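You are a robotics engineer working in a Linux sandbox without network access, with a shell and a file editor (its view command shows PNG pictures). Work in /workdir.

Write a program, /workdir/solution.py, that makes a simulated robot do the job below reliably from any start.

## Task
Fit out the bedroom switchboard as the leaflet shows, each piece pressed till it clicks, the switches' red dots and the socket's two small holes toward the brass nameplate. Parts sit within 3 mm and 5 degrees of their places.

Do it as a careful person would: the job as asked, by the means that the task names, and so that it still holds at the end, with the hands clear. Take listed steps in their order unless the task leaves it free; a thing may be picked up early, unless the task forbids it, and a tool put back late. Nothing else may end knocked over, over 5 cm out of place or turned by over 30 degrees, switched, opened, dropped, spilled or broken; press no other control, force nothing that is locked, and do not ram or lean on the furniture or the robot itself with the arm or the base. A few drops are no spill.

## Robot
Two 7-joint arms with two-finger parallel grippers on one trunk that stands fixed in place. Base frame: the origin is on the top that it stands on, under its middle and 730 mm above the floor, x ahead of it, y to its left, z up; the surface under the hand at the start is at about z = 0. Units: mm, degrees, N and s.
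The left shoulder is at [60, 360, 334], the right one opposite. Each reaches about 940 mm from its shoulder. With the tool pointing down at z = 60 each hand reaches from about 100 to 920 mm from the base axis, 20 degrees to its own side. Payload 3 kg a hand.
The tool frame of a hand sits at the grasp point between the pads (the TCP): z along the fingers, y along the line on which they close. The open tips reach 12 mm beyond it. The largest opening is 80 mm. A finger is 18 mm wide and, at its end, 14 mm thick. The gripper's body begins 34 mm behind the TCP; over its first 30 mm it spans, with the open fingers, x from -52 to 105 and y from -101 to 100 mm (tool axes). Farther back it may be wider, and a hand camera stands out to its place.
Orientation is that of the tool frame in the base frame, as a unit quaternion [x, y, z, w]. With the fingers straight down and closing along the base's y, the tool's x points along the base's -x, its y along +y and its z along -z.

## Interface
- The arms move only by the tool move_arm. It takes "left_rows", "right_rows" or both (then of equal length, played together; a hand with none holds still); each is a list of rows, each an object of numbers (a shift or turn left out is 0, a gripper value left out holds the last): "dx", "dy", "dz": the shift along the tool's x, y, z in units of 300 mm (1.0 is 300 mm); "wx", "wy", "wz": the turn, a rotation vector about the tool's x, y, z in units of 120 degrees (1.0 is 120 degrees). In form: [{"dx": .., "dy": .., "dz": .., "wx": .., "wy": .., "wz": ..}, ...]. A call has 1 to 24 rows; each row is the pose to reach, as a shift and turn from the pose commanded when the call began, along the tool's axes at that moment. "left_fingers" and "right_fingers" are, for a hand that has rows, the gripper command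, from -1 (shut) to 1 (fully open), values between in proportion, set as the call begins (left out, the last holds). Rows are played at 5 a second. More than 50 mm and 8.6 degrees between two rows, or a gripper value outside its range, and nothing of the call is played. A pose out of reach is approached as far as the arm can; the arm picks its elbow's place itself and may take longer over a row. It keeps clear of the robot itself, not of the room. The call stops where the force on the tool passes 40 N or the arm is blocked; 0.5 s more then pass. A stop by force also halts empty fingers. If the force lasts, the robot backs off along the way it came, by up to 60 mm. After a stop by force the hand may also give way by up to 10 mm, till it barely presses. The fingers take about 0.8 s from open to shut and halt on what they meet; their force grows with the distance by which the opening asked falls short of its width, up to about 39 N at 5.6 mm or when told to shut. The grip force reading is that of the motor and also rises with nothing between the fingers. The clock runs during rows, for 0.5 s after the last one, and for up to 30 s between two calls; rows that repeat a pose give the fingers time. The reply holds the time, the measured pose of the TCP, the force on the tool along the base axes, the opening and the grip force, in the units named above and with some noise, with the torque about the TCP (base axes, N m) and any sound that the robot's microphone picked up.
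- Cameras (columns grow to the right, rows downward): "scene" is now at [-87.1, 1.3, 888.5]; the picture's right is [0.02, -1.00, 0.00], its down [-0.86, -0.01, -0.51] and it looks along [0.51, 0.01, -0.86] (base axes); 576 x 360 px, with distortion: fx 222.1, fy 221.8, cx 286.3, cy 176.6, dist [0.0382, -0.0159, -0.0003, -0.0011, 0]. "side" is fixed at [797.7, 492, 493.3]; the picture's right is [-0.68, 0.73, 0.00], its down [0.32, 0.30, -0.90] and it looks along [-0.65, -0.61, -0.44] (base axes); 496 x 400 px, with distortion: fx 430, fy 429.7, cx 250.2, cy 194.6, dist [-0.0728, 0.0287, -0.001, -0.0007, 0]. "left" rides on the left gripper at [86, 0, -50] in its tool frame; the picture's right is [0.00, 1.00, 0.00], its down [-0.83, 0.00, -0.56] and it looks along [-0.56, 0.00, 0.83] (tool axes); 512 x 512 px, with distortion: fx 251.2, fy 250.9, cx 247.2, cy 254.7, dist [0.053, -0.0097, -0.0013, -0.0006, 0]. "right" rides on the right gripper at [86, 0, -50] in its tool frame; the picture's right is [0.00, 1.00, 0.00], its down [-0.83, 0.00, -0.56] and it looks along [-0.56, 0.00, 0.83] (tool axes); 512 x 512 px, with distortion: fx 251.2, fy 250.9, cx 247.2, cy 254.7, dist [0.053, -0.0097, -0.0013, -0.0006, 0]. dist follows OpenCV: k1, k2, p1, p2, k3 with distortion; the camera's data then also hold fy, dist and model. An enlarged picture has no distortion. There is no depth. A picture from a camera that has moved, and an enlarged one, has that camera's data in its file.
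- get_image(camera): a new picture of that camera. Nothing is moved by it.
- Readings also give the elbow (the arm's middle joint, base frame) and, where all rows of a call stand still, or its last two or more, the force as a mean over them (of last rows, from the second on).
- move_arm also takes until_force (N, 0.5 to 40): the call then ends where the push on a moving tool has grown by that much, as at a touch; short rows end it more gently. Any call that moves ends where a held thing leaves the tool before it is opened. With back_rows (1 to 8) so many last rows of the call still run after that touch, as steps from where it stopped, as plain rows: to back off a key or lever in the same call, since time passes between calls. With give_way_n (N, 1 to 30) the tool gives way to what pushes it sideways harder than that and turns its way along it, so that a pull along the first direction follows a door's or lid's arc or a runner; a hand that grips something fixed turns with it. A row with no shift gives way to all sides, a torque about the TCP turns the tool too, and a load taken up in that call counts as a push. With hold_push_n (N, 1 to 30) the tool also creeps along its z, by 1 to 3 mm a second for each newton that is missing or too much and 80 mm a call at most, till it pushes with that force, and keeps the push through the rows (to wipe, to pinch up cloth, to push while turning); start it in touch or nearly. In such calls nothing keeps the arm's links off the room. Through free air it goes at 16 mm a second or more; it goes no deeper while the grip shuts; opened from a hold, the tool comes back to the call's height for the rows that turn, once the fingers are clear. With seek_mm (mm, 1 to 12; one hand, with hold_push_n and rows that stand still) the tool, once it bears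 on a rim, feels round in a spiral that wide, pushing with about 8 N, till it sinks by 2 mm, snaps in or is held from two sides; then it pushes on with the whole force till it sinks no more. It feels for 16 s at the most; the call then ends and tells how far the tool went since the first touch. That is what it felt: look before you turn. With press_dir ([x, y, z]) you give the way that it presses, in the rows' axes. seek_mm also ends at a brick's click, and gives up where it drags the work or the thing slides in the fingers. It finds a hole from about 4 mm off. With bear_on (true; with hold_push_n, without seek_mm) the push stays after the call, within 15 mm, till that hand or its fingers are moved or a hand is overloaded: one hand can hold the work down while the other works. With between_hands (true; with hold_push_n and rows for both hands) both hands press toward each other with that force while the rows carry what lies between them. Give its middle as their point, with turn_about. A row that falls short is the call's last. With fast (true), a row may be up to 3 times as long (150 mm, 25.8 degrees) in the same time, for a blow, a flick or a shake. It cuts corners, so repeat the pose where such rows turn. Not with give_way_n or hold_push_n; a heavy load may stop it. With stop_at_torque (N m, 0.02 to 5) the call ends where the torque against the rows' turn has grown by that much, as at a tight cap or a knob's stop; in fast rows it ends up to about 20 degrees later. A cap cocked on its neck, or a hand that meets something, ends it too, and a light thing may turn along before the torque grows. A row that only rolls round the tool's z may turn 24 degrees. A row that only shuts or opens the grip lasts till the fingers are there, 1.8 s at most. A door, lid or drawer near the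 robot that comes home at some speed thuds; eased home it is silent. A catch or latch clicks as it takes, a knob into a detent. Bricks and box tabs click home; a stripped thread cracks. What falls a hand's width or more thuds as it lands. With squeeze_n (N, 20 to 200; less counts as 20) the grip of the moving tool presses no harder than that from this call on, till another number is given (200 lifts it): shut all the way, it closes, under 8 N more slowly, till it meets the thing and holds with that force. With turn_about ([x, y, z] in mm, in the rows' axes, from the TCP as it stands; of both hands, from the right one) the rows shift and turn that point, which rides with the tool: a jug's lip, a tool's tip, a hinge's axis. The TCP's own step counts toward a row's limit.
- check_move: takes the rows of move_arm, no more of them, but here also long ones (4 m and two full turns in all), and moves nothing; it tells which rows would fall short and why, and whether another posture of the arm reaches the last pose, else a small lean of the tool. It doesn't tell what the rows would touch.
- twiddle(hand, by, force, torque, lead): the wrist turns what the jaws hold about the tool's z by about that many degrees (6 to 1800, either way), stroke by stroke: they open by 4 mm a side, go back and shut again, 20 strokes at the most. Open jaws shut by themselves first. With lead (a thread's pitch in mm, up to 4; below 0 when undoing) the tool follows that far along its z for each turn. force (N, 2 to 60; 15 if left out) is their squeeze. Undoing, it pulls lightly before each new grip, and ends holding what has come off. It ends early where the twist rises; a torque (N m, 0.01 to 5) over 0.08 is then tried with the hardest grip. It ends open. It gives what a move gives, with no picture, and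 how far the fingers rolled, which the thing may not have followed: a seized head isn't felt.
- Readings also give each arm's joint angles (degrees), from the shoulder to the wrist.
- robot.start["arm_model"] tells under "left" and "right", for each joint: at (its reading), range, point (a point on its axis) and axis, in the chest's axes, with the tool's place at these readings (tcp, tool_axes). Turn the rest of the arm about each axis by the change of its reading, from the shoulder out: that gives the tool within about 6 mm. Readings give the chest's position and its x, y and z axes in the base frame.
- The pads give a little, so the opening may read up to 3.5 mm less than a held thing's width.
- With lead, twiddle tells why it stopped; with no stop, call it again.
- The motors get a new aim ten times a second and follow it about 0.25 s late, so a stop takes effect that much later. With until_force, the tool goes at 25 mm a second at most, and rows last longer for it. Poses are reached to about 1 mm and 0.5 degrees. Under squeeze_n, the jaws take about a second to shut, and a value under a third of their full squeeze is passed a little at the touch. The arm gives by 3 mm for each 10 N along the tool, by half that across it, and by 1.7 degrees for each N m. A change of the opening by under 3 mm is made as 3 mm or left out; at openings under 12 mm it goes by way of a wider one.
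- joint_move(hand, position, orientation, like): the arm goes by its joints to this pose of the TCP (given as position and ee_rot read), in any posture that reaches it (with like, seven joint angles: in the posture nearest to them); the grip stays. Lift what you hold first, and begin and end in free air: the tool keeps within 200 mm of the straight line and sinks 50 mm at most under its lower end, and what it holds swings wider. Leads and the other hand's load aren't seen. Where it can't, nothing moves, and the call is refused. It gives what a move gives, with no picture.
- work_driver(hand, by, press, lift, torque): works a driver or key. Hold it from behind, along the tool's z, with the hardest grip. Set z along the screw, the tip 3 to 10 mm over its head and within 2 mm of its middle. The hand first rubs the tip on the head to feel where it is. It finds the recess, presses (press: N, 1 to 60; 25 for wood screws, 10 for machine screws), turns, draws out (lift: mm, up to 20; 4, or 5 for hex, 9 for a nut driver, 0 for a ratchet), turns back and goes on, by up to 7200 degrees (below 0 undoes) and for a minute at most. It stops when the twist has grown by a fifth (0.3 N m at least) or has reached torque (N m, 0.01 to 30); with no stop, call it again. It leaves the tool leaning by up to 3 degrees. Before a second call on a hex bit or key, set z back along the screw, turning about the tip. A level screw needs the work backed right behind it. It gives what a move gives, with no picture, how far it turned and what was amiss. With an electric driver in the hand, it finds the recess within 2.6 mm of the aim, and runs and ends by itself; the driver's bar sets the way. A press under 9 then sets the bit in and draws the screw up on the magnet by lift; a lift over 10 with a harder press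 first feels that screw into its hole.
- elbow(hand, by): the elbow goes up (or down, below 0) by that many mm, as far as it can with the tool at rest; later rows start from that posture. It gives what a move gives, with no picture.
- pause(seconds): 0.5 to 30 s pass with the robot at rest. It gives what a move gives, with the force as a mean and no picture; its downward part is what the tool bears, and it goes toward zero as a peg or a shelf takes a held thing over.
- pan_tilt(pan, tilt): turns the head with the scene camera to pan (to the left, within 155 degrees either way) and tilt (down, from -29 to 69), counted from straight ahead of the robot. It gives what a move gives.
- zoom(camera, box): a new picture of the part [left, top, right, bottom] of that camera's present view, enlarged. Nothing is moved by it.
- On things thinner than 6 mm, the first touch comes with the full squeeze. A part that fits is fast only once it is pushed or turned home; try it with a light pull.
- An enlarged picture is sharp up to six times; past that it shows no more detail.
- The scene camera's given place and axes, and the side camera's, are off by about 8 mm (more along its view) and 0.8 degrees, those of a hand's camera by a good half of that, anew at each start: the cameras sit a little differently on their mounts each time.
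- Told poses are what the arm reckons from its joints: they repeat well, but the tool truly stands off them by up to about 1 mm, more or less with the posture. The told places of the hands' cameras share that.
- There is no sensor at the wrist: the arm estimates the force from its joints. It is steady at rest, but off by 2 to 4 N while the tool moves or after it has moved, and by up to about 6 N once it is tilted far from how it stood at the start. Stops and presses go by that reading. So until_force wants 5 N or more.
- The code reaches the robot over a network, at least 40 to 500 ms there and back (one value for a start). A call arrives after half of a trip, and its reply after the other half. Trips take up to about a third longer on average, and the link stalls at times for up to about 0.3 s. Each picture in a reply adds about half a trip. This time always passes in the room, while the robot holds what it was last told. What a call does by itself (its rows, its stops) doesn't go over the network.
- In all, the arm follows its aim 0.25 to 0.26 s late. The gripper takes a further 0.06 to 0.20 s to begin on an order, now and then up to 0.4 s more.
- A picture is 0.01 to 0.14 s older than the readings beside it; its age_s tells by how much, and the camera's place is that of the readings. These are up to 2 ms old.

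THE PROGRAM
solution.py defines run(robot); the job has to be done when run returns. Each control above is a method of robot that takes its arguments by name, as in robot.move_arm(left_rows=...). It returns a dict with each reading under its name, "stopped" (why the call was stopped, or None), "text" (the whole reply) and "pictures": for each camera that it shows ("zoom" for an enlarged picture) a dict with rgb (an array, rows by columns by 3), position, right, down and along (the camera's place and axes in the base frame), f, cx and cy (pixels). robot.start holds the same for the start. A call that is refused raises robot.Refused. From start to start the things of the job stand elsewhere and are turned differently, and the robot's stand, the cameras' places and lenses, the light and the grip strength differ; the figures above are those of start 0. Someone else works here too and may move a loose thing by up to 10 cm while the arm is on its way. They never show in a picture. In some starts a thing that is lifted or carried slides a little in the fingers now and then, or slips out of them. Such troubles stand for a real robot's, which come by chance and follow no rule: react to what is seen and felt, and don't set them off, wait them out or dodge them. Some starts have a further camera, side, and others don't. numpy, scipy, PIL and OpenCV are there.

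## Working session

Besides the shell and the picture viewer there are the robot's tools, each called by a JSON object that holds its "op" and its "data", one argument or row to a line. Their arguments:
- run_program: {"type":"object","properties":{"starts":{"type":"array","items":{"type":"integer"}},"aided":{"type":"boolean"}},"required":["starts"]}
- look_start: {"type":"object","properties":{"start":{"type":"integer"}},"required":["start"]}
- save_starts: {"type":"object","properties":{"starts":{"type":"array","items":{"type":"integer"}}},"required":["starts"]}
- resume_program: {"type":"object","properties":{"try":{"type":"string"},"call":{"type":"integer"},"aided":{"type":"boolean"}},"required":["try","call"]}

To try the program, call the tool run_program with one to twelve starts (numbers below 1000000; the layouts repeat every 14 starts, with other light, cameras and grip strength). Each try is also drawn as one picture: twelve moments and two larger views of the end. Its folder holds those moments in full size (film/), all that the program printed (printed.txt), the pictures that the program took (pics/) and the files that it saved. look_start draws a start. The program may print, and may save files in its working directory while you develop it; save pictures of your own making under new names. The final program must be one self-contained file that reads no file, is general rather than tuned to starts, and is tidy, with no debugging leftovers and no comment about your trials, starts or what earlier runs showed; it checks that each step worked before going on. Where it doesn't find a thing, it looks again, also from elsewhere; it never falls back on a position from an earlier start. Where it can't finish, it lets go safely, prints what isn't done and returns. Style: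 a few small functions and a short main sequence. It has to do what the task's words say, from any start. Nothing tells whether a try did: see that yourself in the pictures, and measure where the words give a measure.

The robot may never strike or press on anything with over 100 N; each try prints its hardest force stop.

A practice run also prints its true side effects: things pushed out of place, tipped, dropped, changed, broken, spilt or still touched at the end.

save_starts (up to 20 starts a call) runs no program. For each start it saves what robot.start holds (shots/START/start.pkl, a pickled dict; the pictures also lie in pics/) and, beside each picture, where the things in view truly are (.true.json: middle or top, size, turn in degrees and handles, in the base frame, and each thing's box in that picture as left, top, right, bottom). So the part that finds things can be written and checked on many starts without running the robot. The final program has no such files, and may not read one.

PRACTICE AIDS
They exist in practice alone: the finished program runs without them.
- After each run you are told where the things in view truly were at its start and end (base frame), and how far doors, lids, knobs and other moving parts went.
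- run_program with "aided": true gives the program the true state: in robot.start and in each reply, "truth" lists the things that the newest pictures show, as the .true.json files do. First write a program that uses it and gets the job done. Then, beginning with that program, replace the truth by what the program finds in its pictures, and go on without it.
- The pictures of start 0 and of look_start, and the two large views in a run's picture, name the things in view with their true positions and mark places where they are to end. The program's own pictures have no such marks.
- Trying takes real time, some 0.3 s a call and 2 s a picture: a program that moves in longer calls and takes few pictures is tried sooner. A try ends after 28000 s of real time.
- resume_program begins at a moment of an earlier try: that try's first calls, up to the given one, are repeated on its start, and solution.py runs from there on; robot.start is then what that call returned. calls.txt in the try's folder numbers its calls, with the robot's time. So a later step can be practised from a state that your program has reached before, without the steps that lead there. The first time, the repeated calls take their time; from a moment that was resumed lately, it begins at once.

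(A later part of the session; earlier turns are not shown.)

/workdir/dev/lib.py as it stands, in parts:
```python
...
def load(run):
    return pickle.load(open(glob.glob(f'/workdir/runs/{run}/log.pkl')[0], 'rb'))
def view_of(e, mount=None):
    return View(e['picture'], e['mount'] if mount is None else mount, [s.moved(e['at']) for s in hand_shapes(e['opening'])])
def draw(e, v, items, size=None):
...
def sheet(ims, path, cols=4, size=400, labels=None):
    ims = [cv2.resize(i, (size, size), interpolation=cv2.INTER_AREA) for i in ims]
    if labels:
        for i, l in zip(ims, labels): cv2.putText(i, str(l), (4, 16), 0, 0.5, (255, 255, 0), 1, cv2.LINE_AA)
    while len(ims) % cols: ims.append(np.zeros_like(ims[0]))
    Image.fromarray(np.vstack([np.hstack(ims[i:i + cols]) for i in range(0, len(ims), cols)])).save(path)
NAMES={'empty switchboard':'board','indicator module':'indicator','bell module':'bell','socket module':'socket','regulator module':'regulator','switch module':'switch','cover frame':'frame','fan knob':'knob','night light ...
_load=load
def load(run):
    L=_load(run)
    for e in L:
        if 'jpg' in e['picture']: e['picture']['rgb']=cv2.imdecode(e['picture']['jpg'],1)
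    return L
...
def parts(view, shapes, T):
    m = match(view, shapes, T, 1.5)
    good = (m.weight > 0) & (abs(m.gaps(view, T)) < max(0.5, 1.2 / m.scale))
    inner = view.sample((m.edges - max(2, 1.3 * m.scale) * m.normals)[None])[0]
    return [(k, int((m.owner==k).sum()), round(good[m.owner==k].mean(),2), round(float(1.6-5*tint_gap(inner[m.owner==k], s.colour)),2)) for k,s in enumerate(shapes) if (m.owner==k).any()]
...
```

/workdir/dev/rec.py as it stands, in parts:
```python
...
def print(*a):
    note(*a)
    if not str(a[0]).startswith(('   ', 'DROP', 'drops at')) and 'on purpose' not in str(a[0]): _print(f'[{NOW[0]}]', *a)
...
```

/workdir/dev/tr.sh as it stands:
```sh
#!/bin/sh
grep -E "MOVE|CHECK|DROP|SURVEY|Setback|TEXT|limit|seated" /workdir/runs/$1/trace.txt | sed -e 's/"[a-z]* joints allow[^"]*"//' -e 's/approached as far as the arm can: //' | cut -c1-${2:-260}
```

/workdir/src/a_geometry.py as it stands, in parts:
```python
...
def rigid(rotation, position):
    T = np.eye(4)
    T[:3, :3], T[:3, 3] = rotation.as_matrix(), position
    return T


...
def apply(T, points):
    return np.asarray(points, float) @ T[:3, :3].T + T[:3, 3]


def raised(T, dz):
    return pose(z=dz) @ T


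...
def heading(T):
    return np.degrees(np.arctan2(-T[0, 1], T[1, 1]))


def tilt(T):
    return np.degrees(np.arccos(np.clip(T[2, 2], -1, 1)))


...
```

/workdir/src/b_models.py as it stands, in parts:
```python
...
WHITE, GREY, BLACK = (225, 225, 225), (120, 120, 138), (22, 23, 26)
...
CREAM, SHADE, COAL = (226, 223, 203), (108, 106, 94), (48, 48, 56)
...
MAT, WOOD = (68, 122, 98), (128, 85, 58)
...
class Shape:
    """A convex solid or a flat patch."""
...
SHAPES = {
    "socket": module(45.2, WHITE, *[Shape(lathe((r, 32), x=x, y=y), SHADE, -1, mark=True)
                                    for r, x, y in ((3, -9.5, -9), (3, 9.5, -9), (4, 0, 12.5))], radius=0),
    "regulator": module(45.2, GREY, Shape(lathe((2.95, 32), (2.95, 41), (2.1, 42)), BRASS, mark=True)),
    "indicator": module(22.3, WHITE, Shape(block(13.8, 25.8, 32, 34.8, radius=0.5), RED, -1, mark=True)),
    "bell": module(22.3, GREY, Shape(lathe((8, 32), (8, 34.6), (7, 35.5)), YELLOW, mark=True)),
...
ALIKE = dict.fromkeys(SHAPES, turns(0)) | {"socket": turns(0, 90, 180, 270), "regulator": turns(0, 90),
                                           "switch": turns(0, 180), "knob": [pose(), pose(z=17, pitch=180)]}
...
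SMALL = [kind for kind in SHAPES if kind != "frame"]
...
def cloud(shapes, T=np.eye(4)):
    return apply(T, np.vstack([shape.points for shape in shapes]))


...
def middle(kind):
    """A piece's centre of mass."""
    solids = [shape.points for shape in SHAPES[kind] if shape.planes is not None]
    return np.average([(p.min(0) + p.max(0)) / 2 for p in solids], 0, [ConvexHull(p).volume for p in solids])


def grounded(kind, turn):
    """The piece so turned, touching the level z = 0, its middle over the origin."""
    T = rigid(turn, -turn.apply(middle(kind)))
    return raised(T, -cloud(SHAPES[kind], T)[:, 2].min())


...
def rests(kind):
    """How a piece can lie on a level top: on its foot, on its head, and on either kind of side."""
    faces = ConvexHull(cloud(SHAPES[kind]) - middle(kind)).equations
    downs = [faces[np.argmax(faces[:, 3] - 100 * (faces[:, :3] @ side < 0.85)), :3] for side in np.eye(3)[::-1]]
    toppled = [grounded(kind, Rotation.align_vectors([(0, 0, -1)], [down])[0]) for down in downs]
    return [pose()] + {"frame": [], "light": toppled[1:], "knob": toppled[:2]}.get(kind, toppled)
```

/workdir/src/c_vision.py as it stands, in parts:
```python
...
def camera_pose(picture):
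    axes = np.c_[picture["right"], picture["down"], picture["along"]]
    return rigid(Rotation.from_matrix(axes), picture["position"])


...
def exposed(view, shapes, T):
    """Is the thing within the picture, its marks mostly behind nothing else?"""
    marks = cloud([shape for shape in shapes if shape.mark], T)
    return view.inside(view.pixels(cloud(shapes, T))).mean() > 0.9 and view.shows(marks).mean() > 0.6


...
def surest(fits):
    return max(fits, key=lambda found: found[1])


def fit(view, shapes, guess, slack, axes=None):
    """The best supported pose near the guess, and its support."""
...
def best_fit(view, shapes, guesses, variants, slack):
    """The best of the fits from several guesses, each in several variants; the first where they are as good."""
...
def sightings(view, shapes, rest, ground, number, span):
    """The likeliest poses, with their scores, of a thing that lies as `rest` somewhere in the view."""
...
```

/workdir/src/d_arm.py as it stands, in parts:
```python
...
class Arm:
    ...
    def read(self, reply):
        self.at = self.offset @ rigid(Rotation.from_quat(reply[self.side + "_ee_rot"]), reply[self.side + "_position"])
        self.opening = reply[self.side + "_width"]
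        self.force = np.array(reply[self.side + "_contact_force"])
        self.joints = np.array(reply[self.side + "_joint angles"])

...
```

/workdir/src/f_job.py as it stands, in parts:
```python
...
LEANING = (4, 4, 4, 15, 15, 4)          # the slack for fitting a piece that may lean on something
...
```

View /tmp/raw.png

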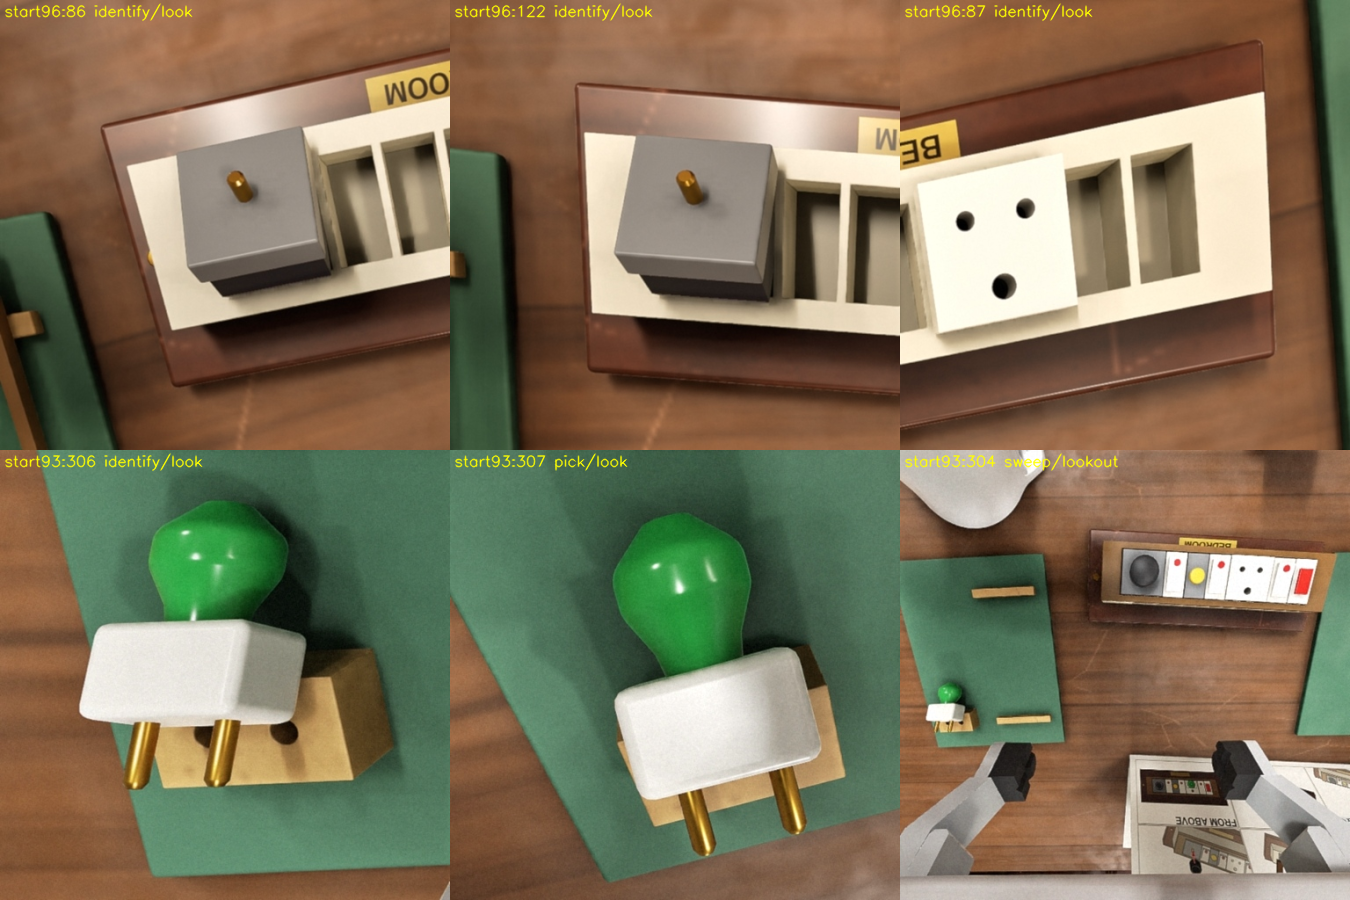

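```bash
cd /workdir; cat > dev/lean2.py <<'E'
exec(open('/workdir/dev/lib.py').read())
def climb(view, shapes, found, slack):
    for _ in range(4):
        better = fit(view, shapes, found[0], slack)
        if better[1] < found[1] + 0.01 or better[1] > 0.88: return surest([found, better])
        found = better
    return found
for run,ns,kind,level,ground in (('032_start96',(86,122),'regulator',55,CREAM),('032_start93',(306,),'light',8,MAT)):
    L=load(run)
    for n in ns:
        e=L[n]; v=view_of(e); v.blockers+= [Shape(p,BLACK) for p in e['fits'][0]['blockers']]
        print(run,n,[t for t in e['truth'] if NAMES.get(t['name'])==kind][:1])
        fits=sorted([(f['T'],f['sure']) for f in e['fits'] if f['slack']!=LEANING],key=lambda f:-f[1])
        for slack in ((4,4,4,15,15,4),(4,4,9,15,15,4)):
          for F in fits[:3]:
            t0=time.time(); T,s=climb(v,SHAPES[kind],F,slack)
            print('  ',slack,F[0][:3,3].round(),round(tilt(F[0])),round(F[1],2),'->',apply(T,middle(kind)).round(),round(tilt(T)),round(s,2),f'{time.time()-t0:.0f}s')
E
python3 dev/lean2.py; python3 - <<'E'
exec(open('/workdir/dev/lib.py').read())
L=load('032_start93')
for n in range(256,520):
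    e=L[n]
    if 'identify' in e['why']:
        b=[f for f in sorted(e['fits'],key=lambda f:-f['sure']) if norm(f['T'][:2,3]-(380,-425))<60][:1]
        if b: print(n,[(f['T'][:3,3].round().tolist(),round(tilt(f['T'])),round(float(f['sure']),2)) for f in b])
E
```

```text
032_start96 86 [{'name': 'regulator module', 'centre': [210.0, -62.0, 63.0], 'size': [45.0, 45.0, 42.0], 'yaw': -95.0, 'tilt': 28, 'foot_top_z': [34.0, 92.0]}]
   (4, 4, 4, 15, 15, 4) [205. -57.  53.] 3 0.43 -> [203. -58.  69.] 8 0.48 1s
   (4, 4, 4, 15, 15, 4) [204. -58.  52.] 2 0.41 -> [203. -58.  69.] 8 0.48 1s
   (4, 4, 4, 15, 15, 4) [216. -60.  76.] 87 0.4 -> [215. -77.  77.] 86 0.49 1s
   (4, 4, 9, 15, 15, 4) [205. -57.  53.] 3 0.43 -> [203. -58.  68.] 8 0.48 1s
   (4, 4, 9, 15, 15, 4) [204. -58.  52.] 2 0.41 -> [203. -59.  67.] 10 0.49 2s
   (4, 4, 9, 15, 15, 4) [216. -60.  76.] 87 0.4 -> [214. -80.  73.] 83 0.51 1s
032_start96 122 [{'name': 'regulator module', 'centre': [210.0, -62.0, 63.0], 'size': [45.0, 45.0, 42.0], 'yaw': -95.0, 'tilt': 28, 'foot_top_z': [34.0, 92.0]}]
   (4, 4, 4, 15, 15, 4) [204. -58.  50.] 1 0.39 -> [203. -59.  65.] 7 0.46 1s
   (4, 4, 4, 15, 15, 4) [205. -57.  51.] 1 0.33 -> [212. -62.  61.] 26 0.81 2s
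   (4, 4, 4, 15, 15, 4) [211. -51.  58.] 3 0.25 -> [208. -50.  87.] 25 0.35 2s
   (4, 4, 9, 15, 15, 4) [204. -58.  50.] 1 0.39 -> [201. -60.  61.] 10 0.46 1s
   (4, 4, 9, 15, 15, 4) [205. -57.  51.] 1 0.33 -> [211. -63.  60.] 27 0.92 1s
   (4, 4, 9, 15, 15, 4) [211. -51.  58.] 3 0.25 -> [209. -48.  90.] 24 0.36 2s
032_start93 306 [{'name': 'night light', 'centre': [361.0, -419.0, 32.0], 'size': [36.0, 27.0, 67.0], 'yaw': -89.0, 'tilt': 122, 'foot_top_z': [3.0, 62.0]}]
   (4, 4, 4, 15, 15, 4) [ 392. -434.   36.] 104 0.58 -> [ 359. -424.   27.] 105 0.72 3s
   (4, 4, 4, 15, 15, 4) [ 396. -418.   21.] 88 0.41 -> [ 361. -420.   23.] 95 0.48 1s
   (4, 4, 4, 15, 15, 4) [ 392. -414.   33.] 101 0.35 -> [ 360. -417.   26.] 119 0.54 3s
   (4, 4, 9, 15, 15, 4) [ 392. -434.   36.] 104 0.58 -> [ 359. -423.   28.] 104 0.72 3s
   (4, 4, 9, 15, 15, 4) [ 396. -418.   21.] 88 0.41 -> [ 358. -421.   30.] 123 0.87 3s
   (4, 4, 9, 15, 15, 4) [ 392. -414.   33.] 101 0.35 -> [ 356. -416.   36.] 117 0.74 3s
268 [([393.0, -421.0, 14.0], 69, 0.59)]
278 [([394.0, -418.0, 37.0], 108, 0.45)]
299 [([393.0, -423.0, 13.0], 72, 0.6)]
306 [([392.0, -433.0, 36.0], 106, 0.68)]
314 [([393.0, -424.0, 36.0], 108, 0.53)]
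318 [([393.0, -431.0, 37.0], 109, 0.5)]
321 [([385.0, -382.0, 34.0], 103, 0.27)]
349 [([393.0, -421.0, 14.0], 69, 0.58)]
359 [([393.0, -403.0, 21.0], 88, 0.46)]
379 [([394.0, -423.0, 13.0], 71, 0.54)]
386 [([392.0, -434.0, 36.0], 106, 0.64)]
389 [([393.0, -424.0, 38.0], 113, 0.5)]
407 [([392.0, -407.0, 39.0], 111, 0.51)]
414 [([385.0, -384.0, 33.0], 103, 0.25)]
418 [([394.0, -425.0, 39.0], 112, 0.53)]
437 [([393.0, -421.0, 14.0], 69, 0.57)]
447 [([394.0, -418.0, 37.0], 108, 0.44)]
468 [([393.0, -430.0, 35.0], 108, 0.54)]
476 [([392.0, -434.0, 36.0], 105, 0.66)]
479 [([393.0, -423.0, 36.0], 109, 0.49)]
500 [([393.0, -431.0, 36.0], 109, 0.49)]
507 [([386.0, -383.0, 32.0], 103, 0.26)]
511 [([393.0, -424.0, 36.0], 108, 0.53)]
```

```bash
cd /workdir; cat > dev/lean_set.py <<'E'
exec(open('/workdir/dev/lib.py').read())
out=[]
for d in sorted(glob.glob('/workdir/runs/03[0-9]_*')+glob.glob('/workdir/runs/02[0-9]_*')):
    try: L=_load(d[14:])
    except Exception as ex: continue
    seen={}
    for n,e in enumerate(L):
        if 'identify' not in e['why'] or not e.get('truth'): continue
        for t in e['truth']:
            k=NAMES.get(t['name'])
            if k in SMALL and min(abs(t['tilt']-tilt(r)) for r in rests(k))>5 and not (k=='light' and abs(t['tilt']-90)<3):
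                cam=camera_pose(e['picture']); p=apply(inv(cam),[t['centre']])[0]; px=e['picture']['f']*p[:2]/p[2]+(e['picture']['cx'],e['picture']['cy'])
                if (abs(px-256)<140).all():
                    key=(k,tuple(np.round(np.array(t['centre'])/5)))
                    seen[key]=seen.get(key,0)+1
                    if seen[key]<=3:
                        e2=dict(e); e2['picture']=dict(e['picture']); e2['picture']['rgb']=cv2.imdecode(e['picture']['jpg'],1)
                        e2['block']=(e['fits'][0]['blockers'] if e['fits'] else None) or []; e2['best']=max([f['sure'] for f in e['fits'] if f['name']==k],default=0); e2['fits']=[]
                        out.append((d[14:],n,k,t,e2)); print(d[14:],n,k,t['centre'],t['tilt'],round(float(e2['best']),2))
pickle.dump(out,open('/tmp/lean_set.pkl','wb'))
E
python3 dev/lean_set.py; python3 -c "
exec(open('/workdir/dev/lib.py').read())
for k in SMALL: print(k,[round(tilt(r)) for r in rests(k)])"
```

```text
020_start40 71 switch [209.0, 425.0, 14.0] 105 0.82
020_start40 90 switch [209.0, 425.0, 14.0] 105 0.7
020_start40 113 switch [209.0, 425.0, 14.0] 105 0.84
021_start49 70 regulator [322.0, 82.0, 27.0] 13 0.93
030_start73 109 light [374.0, -439.0, 28.0] 111 0.68
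030_start74 234 light [347.0, -60.0, 61.0] 76 0.6
030_start74 237 light [347.0, -60.0, 61.0] 76 0.54
030_start74 277 light [347.0, -60.0, 61.0] 76 0.64
032_start100 45 socket [316.0, 166.0, 25.0] 101 0.69
032_start92 82 indicator [163.0, 116.0, 16.0] 94 0.7
032_start93 234 light [361.0, -419.0, 32.0] 122 0.52
032_start93 237 light [361.0, -419.0, 32.0] 122 0.52
032_start93 268 light [361.0, -419.0, 32.0] 122 0.59
032_start96 86 regulator [210.0, -62.0, 63.0] 28 0.52
032_start96 89 regulator [210.0, -62.0, 63.0] 28 0.0
032_start96 122 regulator [210.0, -62.0, 63.0] 28 0.47
socket [0, 180, 80, 84]
regulator [0, 153, 80, 84]
indicator [0, 180, 80, 84]
bell [0, 180, 80, 84]
switch [0, 171, 80, 84]
knob [0, 180, 90]
light [0, 88, 101]
```

```bash
cd /workdir; cat > dev/lean3.py <<'E'
exec(open('/workdir/dev/lib.py').read())
S=pickle.load(open('/tmp/lean_set.pkl','rb'))
def ray_axes(view,shapes,T):
    c=apply(T,cloud(shapes).mean(0)); return rigid(Rotation.align_vectors([view.camera[:3,3]-c],[(0,0,1)])[0],c)
def climb(view, shapes, found, slack, ray, rounds=4):
    for _ in range(rounds):
        last=found
        found = surest([found, fit(view, shapes, found[0], slack, ray_axes(view,shapes,found[0]) if ray else None)])
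        if found[1] > 0.88 or found[1] < last[1] + 0.01: break
    return found
def slants(kind, level):
    return [raised(grounded(kind, Rotation.from_rotvec(v, degrees=True) * Rotation.from_matrix(rest[:3,:3])), level) for rest in rests(kind) for v in ((25,0,0),(-25,0,0),(0,25,0),(0,-25,0))]
for run,n,kind,t,e in S[int(sys.argv[1])::2]:
    v=view_of(e); v.blockers+=[Shape(p,BLACK) for p in e['block']]; shapes=SHAPES[kind]
    z=t['centre'][2]; level,ground=(55,CREAM) if z>55 and kind!='light' else (8,MAT)
    def verdict(F):
        T,s=F; c=cloud(shapes); c=apply(T,(c.min(0)+c.max(0))/2); return f"{s:.2f}{'*' if norm(c-t['centre'])<6 and abs(tilt(T)-t['tilt'])<7 else ' '}"
    def guesses(lies):
        seen=[o for lie in lies for o in sightings(v,shapes,lie,ground,2,360)]
        return [T for _,T in sorted(seen,key=lambda o:-o[0]) if exposed(v,shapes,T)]
    g=guesses([raised(r,level) for r in rests(kind)])
    fits=sorted([best_fit(v,shapes,[T],ALIKE[kind],(4,)*6) for T in g[:5]],key=lambda f:-f[1])
    if not fits: continue
    out=[f'{run} {n} {kind} base',verdict(surest(fits+[fit(v,shapes,T,LEANING) for T,_ in fits[:2]]))]
    for name,slack,ray in (('z9',(4,4,9,15,15,4),False),('ray9',(3,3,9,15,15,4),True),('ray10',(3,3,10,10,10,4),True)):
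        t0=time.time(); out+=[name,verdict(surest([climb(v,shapes,F,slack,ray) for F in fits[:3]])),f'{time.time()-t0:.0f}s']
    t0=time.time(); g=guesses(slants(kind,level))
    fits=sorted([best_fit(v,shapes,[T],ALIKE[kind],(4,4,4,4,4,4)) for T in g[:8]],key=lambda f:-f[1])
    out+=['| slants',verdict(fits[0]),verdict(surest([climb(v,shapes,F,(3,3,10,10,10,4),True) for F in fits[:3]])),f'{time.time()-t0:.0f}s']
    print(*out,flush=True)
E
(OMP_NUM_THREADS=1 python3 dev/lean3.py 0 > /tmp/l0.txt 2>&1 &  OMP_NUM_THREADS=1 python3 dev/lean3.py 1 > /tmp/l1.txt 2>&1; wait); cat /tmp/l0.txt /tmp/l1.txt | sort
```

```text
020_start40 113 switch base 0.71* z9 0.85* 5s ray9 0.85* 6s ray10 0.89* 6s | slants 0.79* 0.90* 12s
020_start40 71 switch base 0.72  z9 0.82* 3s ray9 0.83* 5s ray10 0.83* 5s | slants 0.47  0.62  12s
020_start40 90 switch base 0.45  z9 0.72  4s ray9 0.46  4s ray10 0.47  4s | slants 0.57  0.81  12s
021_start49 70 regulator base 0.98* z9 0.98* 0s ray9 0.98* 0s ray10 0.96* 0s | slants 0.20  0.20  6s
030_start73 109 light base 0.66* z9 0.91* 4s ray9 0.89* 3s ray10 0.91* 3s | slants 0.52  0.93* 6s
030_start74 234 light base 0.72  z9 0.92  3s ray9 0.92  4s ray10 0.92  2s | slants 0.63  0.71  48s
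030_start74 237 light base 0.60  z9 0.63  4s ray9 0.94  5s ray10 0.89  4s | slants 0.58  0.68  48s
030_start74 277 light base 0.76  z9 0.77  5s ray9 0.77  4s ray10 0.77  4s | slants 0.63  0.73  47s
032_start100 45 socket base 0.92* z9 0.94* 6s ray9 0.89* 7s ray10 0.91* 6s | slants 0.76  0.94* 12s
032_start92 82 indicator base 0.74  z9 0.84* 7s ray9 0.81* 5s ray10 0.84* 5s | slants 0.53  0.78* 11s
032_start93 234 light base 0.56  z9 0.54  6s ray9 0.95* 4s ray10 0.96* 5s | slants 0.75* 0.98* 7s
032_start93 237 light base 0.55  z9 0.98* 7s ray9 0.98* 4s ray10 0.97* 4s | slants 0.73* 0.97* 7s
032_start93 268 light base 0.59  z9 0.61  6s ray9 0.65  6s ray10 0.59  6s | slants 0.70  0.98* 8s
032_start96 122 regulator base 0.44  z9 0.45  5s ray9 0.90* 5s ray10 0.47  5s | slants 0.46  0.93* 27s
032_start96 86 regulator base 0.52  z9 0.69  5s ray9 0.66  4s ray10 0.66  5s | slants 0.49  0.96* 26s
032_start96 89 regulator base 0.49  z9 0.71  6s ray9 0.67  5s ray10 0.70  5s | slants 0.54  0.94* 20s
```

```bash
cd /workdir; grep -E "pick/look regulator|MOVE regul|SURVEY|DROP" runs/032_start103/trace.txt | head -24 | cut -c1-200; python3 - <<'E'
exec(open('/workdir/dev/lib.py').read())
L=load('032_start103')
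ims=[];lab=[]
for n,e in enumerate(L):
    if 'pick' in e['why'] and e['fits'] and e['fits'][0]['name']=='regulator' and e['fits'][0]['T'][2,3]>40 and len(ims)<4 and len(e['fits'])>1:
        v=view_of(e); print(n,[t for t in e['truth'] if 'regul' in t['name']])
        for f in e['fits'][:2]:
            ims.append(draw(e,v,[(SHAPES['regulator'],f['T'])],600)); lab.append(f"{n} {heading(f['T']):.0f} {f['sure']:.2f}"); print(parts(v,SHAPES['regulator'],f['T']))
sheet(ims,'/tmp/a.png',2,600,lab)
E
```

```text
[49 t134] SURVEY 65s v0-26 socket [281 256  24] t0 (true t0 off 1)
[75 t181] MOVE regulator [288.9 155.9   8.1] left w45 yaw -175 lean -8 -> seat 1 lean -7 tilt 0>0 0s [39 18] [-14  -7]
[80 t190]   v33 pick/look regulator sure 1.00 moved [-1.8  0.4 -0.   0.   0.1 -0. ] at [287.1 156.3   8. ] 94.8
[82 t193]   v34 pick/look regulator sure 1.00 moved [ 0.1  0.1  0.4  0.  -0.2 -0. ] at [287.2 156.4   8.5] 94.8
[85 t196]   v35 pick/look regulator sure 1.00 moved [ 0.3  0.1  0.  -0.  -0.  -0.2] at [287.4 155.7   8.3] 95.0
[87 t204] DROP regulator [ 213.9 -142.9  135.4] row 29 of 35
[141 t302] SURVEY 39s v36-66 regulator [ 217 -151   74] t0 (true t0 off 1)
[141 t302] MOVE regulator [ 217.2 -150.5   52.8] left w45 yaw -83 lean 0 -> seat -89 lean -0 tilt 0>0 0s [21 23] [-13  -6]
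[145 t328]   v67 pick/look regulator sure 0.93 moved [-1.4 -0.1 -0.2 -0.1 -0.  -0.4] at [ 215.8 -150.6   52.6] 96.5
[145 t328]   v67 pick/look regulator sure 0.82 moved [-1.4 -0.1 -0.3 -0.1 -0.  -0.3] at [ 215.8 -150.6   52.5] -173.4
[147 t331]   v68 pick/look regulator sure 0.89 moved [-0.1 -0.4 -0.1 -0.2  0.  -0. ] at [ 215.7 -151.    52.5] 96.5
[147 t331]   v68 pick/look regulator sure 0.93 moved [-0.1 -0.4 -0.1 -0.3 -0.  -0. ] at [ 215.8 -151.    52.4] -173.5
[147 t331] MOVE regulator [ 215.8 -151.    52.4] left w45 yaw -174 lean 0 -> seat -89 lean -0 tilt 0>0 0s [ 26 -20] [-13  -6]
[151 t336]   v69 pick/look regulator sure 0.87 moved [-0.2 -0.  -0.1  0.  -0.1  0. ] at [ 215.6 -151.1   52.3] -173.5
[151 t336]   v69 pick/look regulator sure 0.99 moved [-0.3 -0.1 -0.2 -0.   0.1  0. ] at [ 215.4 -151.1   52.2] -83.5
[151 t336] MOVE regulator [ 215.4 -151.1   52.2] left w45 yaw -83 lean -0 -> seat -89 lean -0 tilt 0>0 0s [ 46 -24] [-13  -6]
[155 t339]   v70 pick/look regulator sure 0.92 moved [ 0.4  0.2  0.1  0.  -0.  -0.1] at [ 215.8 -150.9   52.4] -83.6
[155 t339]   v70 pick/look regulator sure 0.82 moved [ 0.4  0.1  0.  -0.1 -0.  -0. ] at [ 215.8 -151.    52.3] 6.5
[157 t343]   v71 pick/look regulator sure 0.88 moved [-0.1 -0.1  0.2 -0.1  0.   0. ] at [ 215.7 -151.    52.6] -83.5
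[157 t343]   v71 pick/look regulator sure 0.93 moved [-0.1 -0.1  0.2 -0.1 -0.   0. ] at [ 215.7 -151.    52.6] 6.5
[157 t343] MOVE regulator [ 215.7 -151.    52.6] left w45 yaw 6 lean 0 -> seat -89 lean -0 tilt 0>0 0s [ 27 -21] [-13  -6]
[161 t347]   v72 pick/look regulator sure 0.82 moved [-0.2  0.  -0.2  0.   0.2  0. ] at [ 215.6 -151.    52.3] 6.5
[161 t347]   v72 pick/look regulator sure 1.00 moved [ 0.   0.1 -0.3  0.  -0.1  0. ] at [ 215.7 -151.    52.2] 96.5
[161 t347] MOVE regulator [ 215.7 -151.    52.2] left w45 yaw -83 lean -0 -> seat -89 lean -0 tilt 0>0 0s [18 -7] [-13  -6]
67 [{'name': 'regulator module', 'centre': [217.0, -151.0, 73.0], 'size': [45.0, 45.0, 42.0], 'yaw': 96.0, 'tilt': 0, 'foot_top_z': [52.0, 94.0]}]
[(0, 45, np.float64(0.6), 1.28), (1, 169, np.float64(1.0), 1.49), (2, 28, np.float64(1.0), 1.39)]
[(0, 46, np.float64(0.04), 1.29), (1, 169, np.float64(1.0), 1.49), (2, 28, np.float64(0.96), 1.37)]
68 [{'name': 'regulator module', 'centre': [217.0, -151.0, 73.0], 'size': [45.0, 45.0, 42.0], 'yaw': 96.0, 'tilt': 0, 'foot_top_z': [52.0, 94.0]}]
[(0, 50, np.float64(0.48), 1.23), (1, 151, np.float64(0.99), 1.49), (2, 32, np.float64(1.0), 1.39)]
[(0, 51, np.float64(0.67), 1.23), (1, 151, np.float64(1.0), 1.49), (2, 32, np.float64(0.97), 1.39)]
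```

View /tmp/a.png

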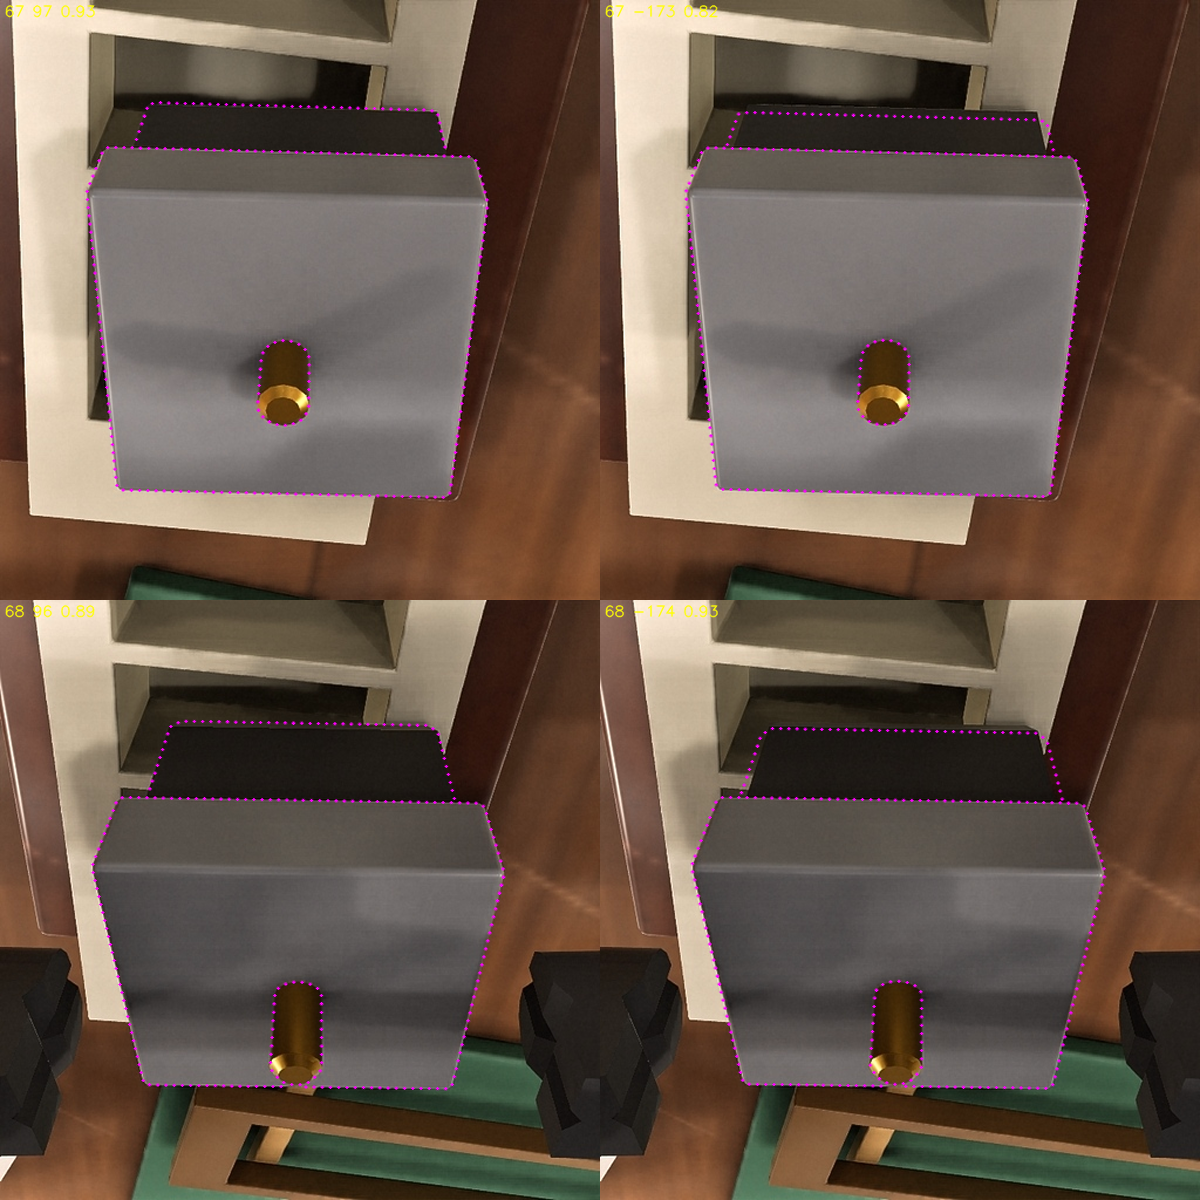

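```bash
cd /workdir; cat > dev/flips.py <<'E'
exec(open('/workdir/dev/lib.py').read())
from collections import Counter
C=Counter()
for d in sorted(glob.glob('/workdir/runs/03[0-9]_*')+glob.glob('/workdir/runs/02[4-9]_*')):
    try: L=_load(d[14:])
    except Exception as ex: continue
    if d.endswith('103'): continue
    for n,e in enumerate(L):
        if e['why']=='pick/look' and len(e['fits'])>1 and e['fits'][0]['axes'] is None:
            f=e['fits']; b=max(f[1:],key=lambda g:g['sure'])
            if b['sure']>f[0]['sure']+0.03 and b['sure']>0.6:
                k=(f[0]['name'],'high' if f[0]['slack'][0]>3 else 'low'); C[k]+=1
                print(d[14:],n,k,round(f[0]['sure'],2),round(b['sure'],2),round(tilt(b['T'])))
print(C)
E
python3 dev/flips.py | tail -40
```

```text
026_start61 48 ('socket', 'high') 0.38 1.0 79
026_start66 30 ('regulator', 'high') 0.83 1.0 0
030_start68 67 ('regulator', 'high') 0.83 1.0 0
030_start71 36 ('regulator', 'high') 0.84 0.99 0
030_start72 31 ('regulator', 'high') 0.85 1.0 0
030_start78 39 ('regulator', 'high') 0.84 1.0 0
031_start82 31 ('regulator', 'high') 0.84 1.0 0
031_start85 48 ('regulator', 'high') 0.86 1.0 0
031_start86 30 ('regulator', 'high') 0.85 0.99 0
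031_start87 48 ('socket', 'high') 0.32 0.98 84
031_start88 36 ('regulator', 'high') 0.84 1.0 0
032_start100 46 ('socket', 'high') 0.73 0.95 101
032_start100 72 ('regulator', 'high') 0.85 1.0 0
032_start102 39 ('regulator', 'high') 0.83 1.0 0
032_start92 41 ('regulator', 'high') 0.84 1.0 0
032_start93 188 ('switch', 'high') 0.63 0.68 84
032_start95 96 ('socket', 'high') 0.2 0.96 85
032_start96 52 ('regulator', 'high') 0.84 1.0 0
032_start99 31 ('regulator', 'high') 0.86 1.0 0
032_start99 234 ('knob', 'low') 0.91 0.98 90
Counter({('regulator', 'high'): 14, ('socket', 'high'): 4, ('switch', 'high'): 1, ('knob', 'low'): 1})
```

```bash
cd /workdir; dev/tr.sh 032_start99 250 | tail -32; grep -E "stopped" runs/032_start99/trace.txt | grep -v TOUCH | cut -c1-260
```

```text
[866 t1947]     stopped: row 2 (right hand): the force on the tool passed its limit at 46 N (the readings are from after the stop) | heard: None [191.3, -61.9, 92.4] [0.1, -2.1, -0.7] 28.1
[866 t1947]     TEXT [, 'the right tool went since the first touch: [0.9, 0.0, -2.0]', 'stops so far: 1, the hardest at 46 N', 'stopped in row 2 (right hand): the force on the tool passed its limit at 46 N (the readings are from after the stop); the 
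[874 t1958]     stopped: row 2 (right hand): the force on the tool passed its limit at 80 N (the readings are from after the stop) | heard: None [192.6, -61.2, 92.5] [0.6, -2.5, 0.1] 28.1
[874 t1958]     TEXT [, 'the right tool went since the first touch: [1.0, 0.4, -0.1]', 'stops so far: 2, the hardest at 80 N', 'stopped in row 2 (right hand): the force on the tool passed its limit at 80 N (the readings are from after the stop); the 
[885 t1971]     stopped: row 2 (right hand): the force on the tool passed its limit at 56 N (the readings are from after the stop) | heard: None [192.6, -60.4, 92.1] [0.4, -1.0, 0.4] 28.1
[885 t1971]     TEXT [, 'the right tool went since the first touch: [0.2, 0.5, 0.0]', 'stops so far: 3, the hardest at 80 N', 'stopped in row 2 (right hand): the force on the tool passed its limit at 56 N (the readings are from after the stop); the c
[896 t1984]     stopped: row 2 (right hand): the force on the tool passed its limit at 62 N (the readings are from after the stop) | heard: None [190.3, -63.2, 92.3] [0.2, -2.2, -0.3] 28.1
[896 t1984]     TEXT [, 'the right tool went since the first touch: [-1.7, -3.0, 0.1]', 'stops so far: 4, the hardest at 80 N', 'stopped in row 2 (right hand): the force on the tool passed its limit at 62 N (the readings are from after the stop); the
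[896 t1984] Setback: the knob would not go in.
[908 t2019]     TEXT ['stops so far: 4, the hardest at 80 N'] [-0.2, -36.0, 0.1, 142.7, 0.2, 73.4, -0.1] [-80.1, -23.7, 21.6, 152.5, 11.4, 50.5, -37.6]
[915 t2031] SURVEY 1s v273-277 knob [379 240  20] t179 (true t180 off 3)
[915 t2031] MOVE knob [378.8 240.   28. ] left w29.7 yaw -90 lean 53 -> [353.2 238.   24.6] 166 lean -30 tilt 179>98 13s [-27 -14] [45 20]
[949 t2126]     TEXT ['stops so far: 4, the hardest at 80 N'] [0.0, -36.1, 0.2, 142.7, -0.1, 73.4, 0.1] [-78.4, -24.2, 19.9, 153.0, 10.1, 50.8, -37.0]
[953 t2129] SURVEY 2s v282-289 knob [345 241  23] t90 (true t90 off 0)
[953 t2129] MOVE knob [353.4 239.3  22.8] right w29.7 yaw -11 lean -22 -> [348.2  -0.8   5.7] -14 lean 45 tilt 90>23 2s [5 6] [19 10]
[957 t2147]     TEXT ['right hand out of reach, row 4 (row 4: the arm would meet the other arm; short by 0.0 mm and 6.0 degrees)', , 'stops so far: 4, the hardest at 80 N'] [-31.4, -25.1, -28.1, 153.7, -15.0, 49.8, -17.6] [-93.1, -36.2, 158.3, 99.1, 
[957 t2147] Setback: the right hand did not arrive (out of reach).
[959 t2154]     TEXT ['stops so far: 4, the hardest at 80 N'] [-31.4, -25.1, -28.1, 153.7, -15.0, 49.8, -17.6] [-0.1, -36.2, 0.2, 142.9, -0.1, 73.2, 0.1]
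[976 t2190] SURVEY 3s v290-298 knob [345 241  23] t90 (true t90 off 0)
[976 t2190] MOVE knob [353.2 239.5  22.8] right w29.7 yaw -11 lean -22 -> [348.2  -0.8   5.7] -14 lean 45 tilt 90>23 2s [6 8] [-32 -17]
[1013 t2273] SURVEY 2s v303-310 knob [343   1   9] t0 (true t0 off 1)
[1013 t2273] MOVE knob [343.3   0.9   0.1] left w29.7 yaw 30 lean -0 -> seat -74 lean -0 tilt 0>0 0s [44  1] [-27 -15]
[1035 t2310]     TEXT [, 'the left tool went since the first touch: [-0.3, 0.9, -7.4]', 'stops so far: 4, the hardest at 80 N', 'stopped in row 2 (left hand): it sank and bears again, or is held from two sides; the commanded pose is now the measured 
[1043 t2321] MOVE light [ 419.6 -315.7   10.5] left w36.2 yaw -169 lean 0 -> seat -14 lean -0 tilt 0>0 0s [ 44 -13] [-27 -15]
[1053 t2341] Setback: the left hand did not arrive (stopped in row 16 (left hand): the held thing left the tool; the commanded pose is now the measured one).
[1061 t2363]     TEXT ['stops so far: 4, the hardest at 80 N'] [0.1, -36.0, 0.0, 142.6, 0.0, 73.6, 0.1] [-31.6, -26.0, -27.8, 153.3, -15.2, 51.1, -17.4]
[1075 t2393] SURVEY 3s v320-327 light [ 467 -130   13] t88 (true t88 off 1)
[1075 t2393] MOVE light [ 482.5 -160.1   11.6] left w59.4231543478796 yaw -17 lean -18 -> [314.4  17.5  11.6] -164 lean -18 tilt 88>88 0s [-28 -15] [0 0]
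[1100 t2453]     TEXT ['stops so far: 4, the hardest at 80 N'] [-0.1, -36.1, 0.2, 142.7, 0.0, 73.5, 0.0] [-31.6, -25.6, -27.7, 153.0, -14.9, 51.2, -17.6]
[1112 t2476] SURVEY 2s v332-338 light [349   0  13] t88 (true t88 off 1)
[1112 t2476] MOVE light [316.6   9.5  11.6] left w36.2 yaw -16 lean 43 -> seat 166 lean -45 tilt 88>0 1s [31 20] [-27 -14]
[1139 t2530]     TEXT ['stops so far: 4, the hardest at 80 N'] [0.0, -36.1, 0.1, 142.8, 0.1, 73.3, 0.0] [-31.7, -25.6, -27.7, 153.2, -14.9, 50.9, -17.5]
[71 t177]     stopped:  | heard: snap [219.3, 53.2, 69.6] [-0.9, -8.5, 24.8] 44.2
[106 t244]     stopped:  | heard: snap [190.4, -55.0, 73.3] [1.8, -9.2, 23.6] 43.6
[309 t718]     stopped:  | heard: snap [230.5, 113.8, 70.2] [-2.0, -8.7, 15.9] 43.9
[355 t799]     stopped:  | heard: snap [202.9, -3.4, 66.6] [-1.8, 3.3, 10.1] 44.2
[430 t964]     stopped: row 7 (right hand): the held thing left the tool | heard: thud [326.0, 10.1, 138.5] [0.4, -2.9, -0.2] 1.3
[430 t964] Setback: the right hand did not arrive (stopped in row 7 (right hand): the held thing left the tool; the commanded pose is now the measured one).
[498 t1117]     stopped:  | heard: snap [225.2, 91.0, 69.9] [-1.1, -7.4, 16.7] 44.2
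[546 t1215]     stopped:  | heard: snap [208.0, 16.8, 69.4] [-1.8, 4.1, 14.8] 43.9
[612 t1368]     stopped:  | heard: snap [198.2, -25.9, 65.4] [-1.8, 4.4, 11.9] 44.2
[629 t1400]     stopped: row 4 (right hand): the held thing left the tool | heard: None [335.5, -209.3, 137.8] [0.5, -2.0, -0.6] 0.0
[667 t1489]     stopped:  | heard: snap [215.8, 50.2, 69.3] [-1.7, -9.6, 20.5] 58.7
[688 t1527]     stopped: row 16 (left hand): the held thing left the tool | heard: None [249.2, -182.1, 134.2] [0.0, -0.9, -0.1] 0.0
[688 t1527] Setback: the left hand did not arrive (stopped in row 16 (left hand): the held thing left the tool; the commanded pose is now the measured one).
[866 t1947]     stopped: row 2 (right hand): the force on the tool passed its limit at 46 N (the readings are from after the stop) | heard: None [191.3, -61.9, 92.4] [0.1, -2.1, -0.7] 28.1
[866 t1947]     TEXT ["right joints allow a turn about the tool's z of: [210.0, -160.0]", 'the right tool went since the first touch: [0.9, 0.0, -2.0]', 'stops so far: 1, the hardest at 46 N', 'stopped in row 2 (right hand): the force on the tool passed its li
[874 t1958]     stopped: row 2 (right hand): the force on the tool passed its limit at 80 N (the readings are from after the stop) | heard: None [192.6, -61.2, 92.5] [0.6, -2.5, 0.1] 28.1
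[874 t1958]     TEXT ["right joints allow a turn about the tool's z of: [210.0, -160.0]", 'the right tool went since the first touch: [1.0, 0.4, -0.1]', 'stops so far: 2, the hardest at 80 N', 'stopped in row 2 (right hand): the force on the tool passed its li
[885 t1971]     stopped: row 2 (right hand): the force on the tool passed its limit at 56 N (the readings are from after the stop) | heard: None [192.6, -60.4, 92.1] [0.4, -1.0, 0.4] 28.1
[885 t1971]     TEXT ["right joints allow a turn about the tool's z of: [210.0, -160.0]", 'the right tool went since the first touch: [0.2, 0.5, 0.0]', 'stops so far: 3, the hardest at 80 N', 'stopped in row 2 (right hand): the force on the tool passed its lim
[896 t1984]     stopped: row 2 (right hand): the force on the tool passed its limit at 62 N (the readings are from after the stop) | heard: None [190.3, -63.2, 92.3] [0.2, -2.2, -0.3] 28.1
[896 t1984]     TEXT ["right joints allow a turn about the tool's z of: [210.0, -160.0]", 'the right tool went since the first touch: [-1.7, -3.0, 0.1]', 'stops so far: 4, the hardest at 80 N', 'stopped in row 2 (right hand): the force on the tool passed its l
[1035 t2310]     stopped: row 2 (left hand): it sank and bears again, or is held from two sides | heard: None [191.5, -59.1, 79.5] [-1.1, 1.2, 2.2] 28.4
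[1035 t2310]     TEXT ["left joints allow a turn about the tool's z of: [260.0, -160.0]", 'the left tool went since the first touch: [-0.3, 0.9, -7.4]', 'stops so far: 4, the hardest at 80 N', 'stopped in row 2 (left hand): it sank and bears again, or is held 
[1039 t2316]     stopped:  | heard: snap [191.1, -59.6, 78.1] [-1.5, 8.0, 23.3] 28.4
[1053 t2341]     stopped: row 16 (left hand): the held thing left the tool | heard: thud [308.6, -120.0, 134.5] [0.4, -0.8, -0.6] 0.0
[1053 t2341] Setback: the left hand did not arrive (stopped in row 16 (left hand): the held thing left the tool; the commanded pose is now the measured one).
[1133 t2518]     stopped:  | heard: snap [220.9, 52.3, 88.4] [-2.7, 3.5, 12.0] 35.0
```

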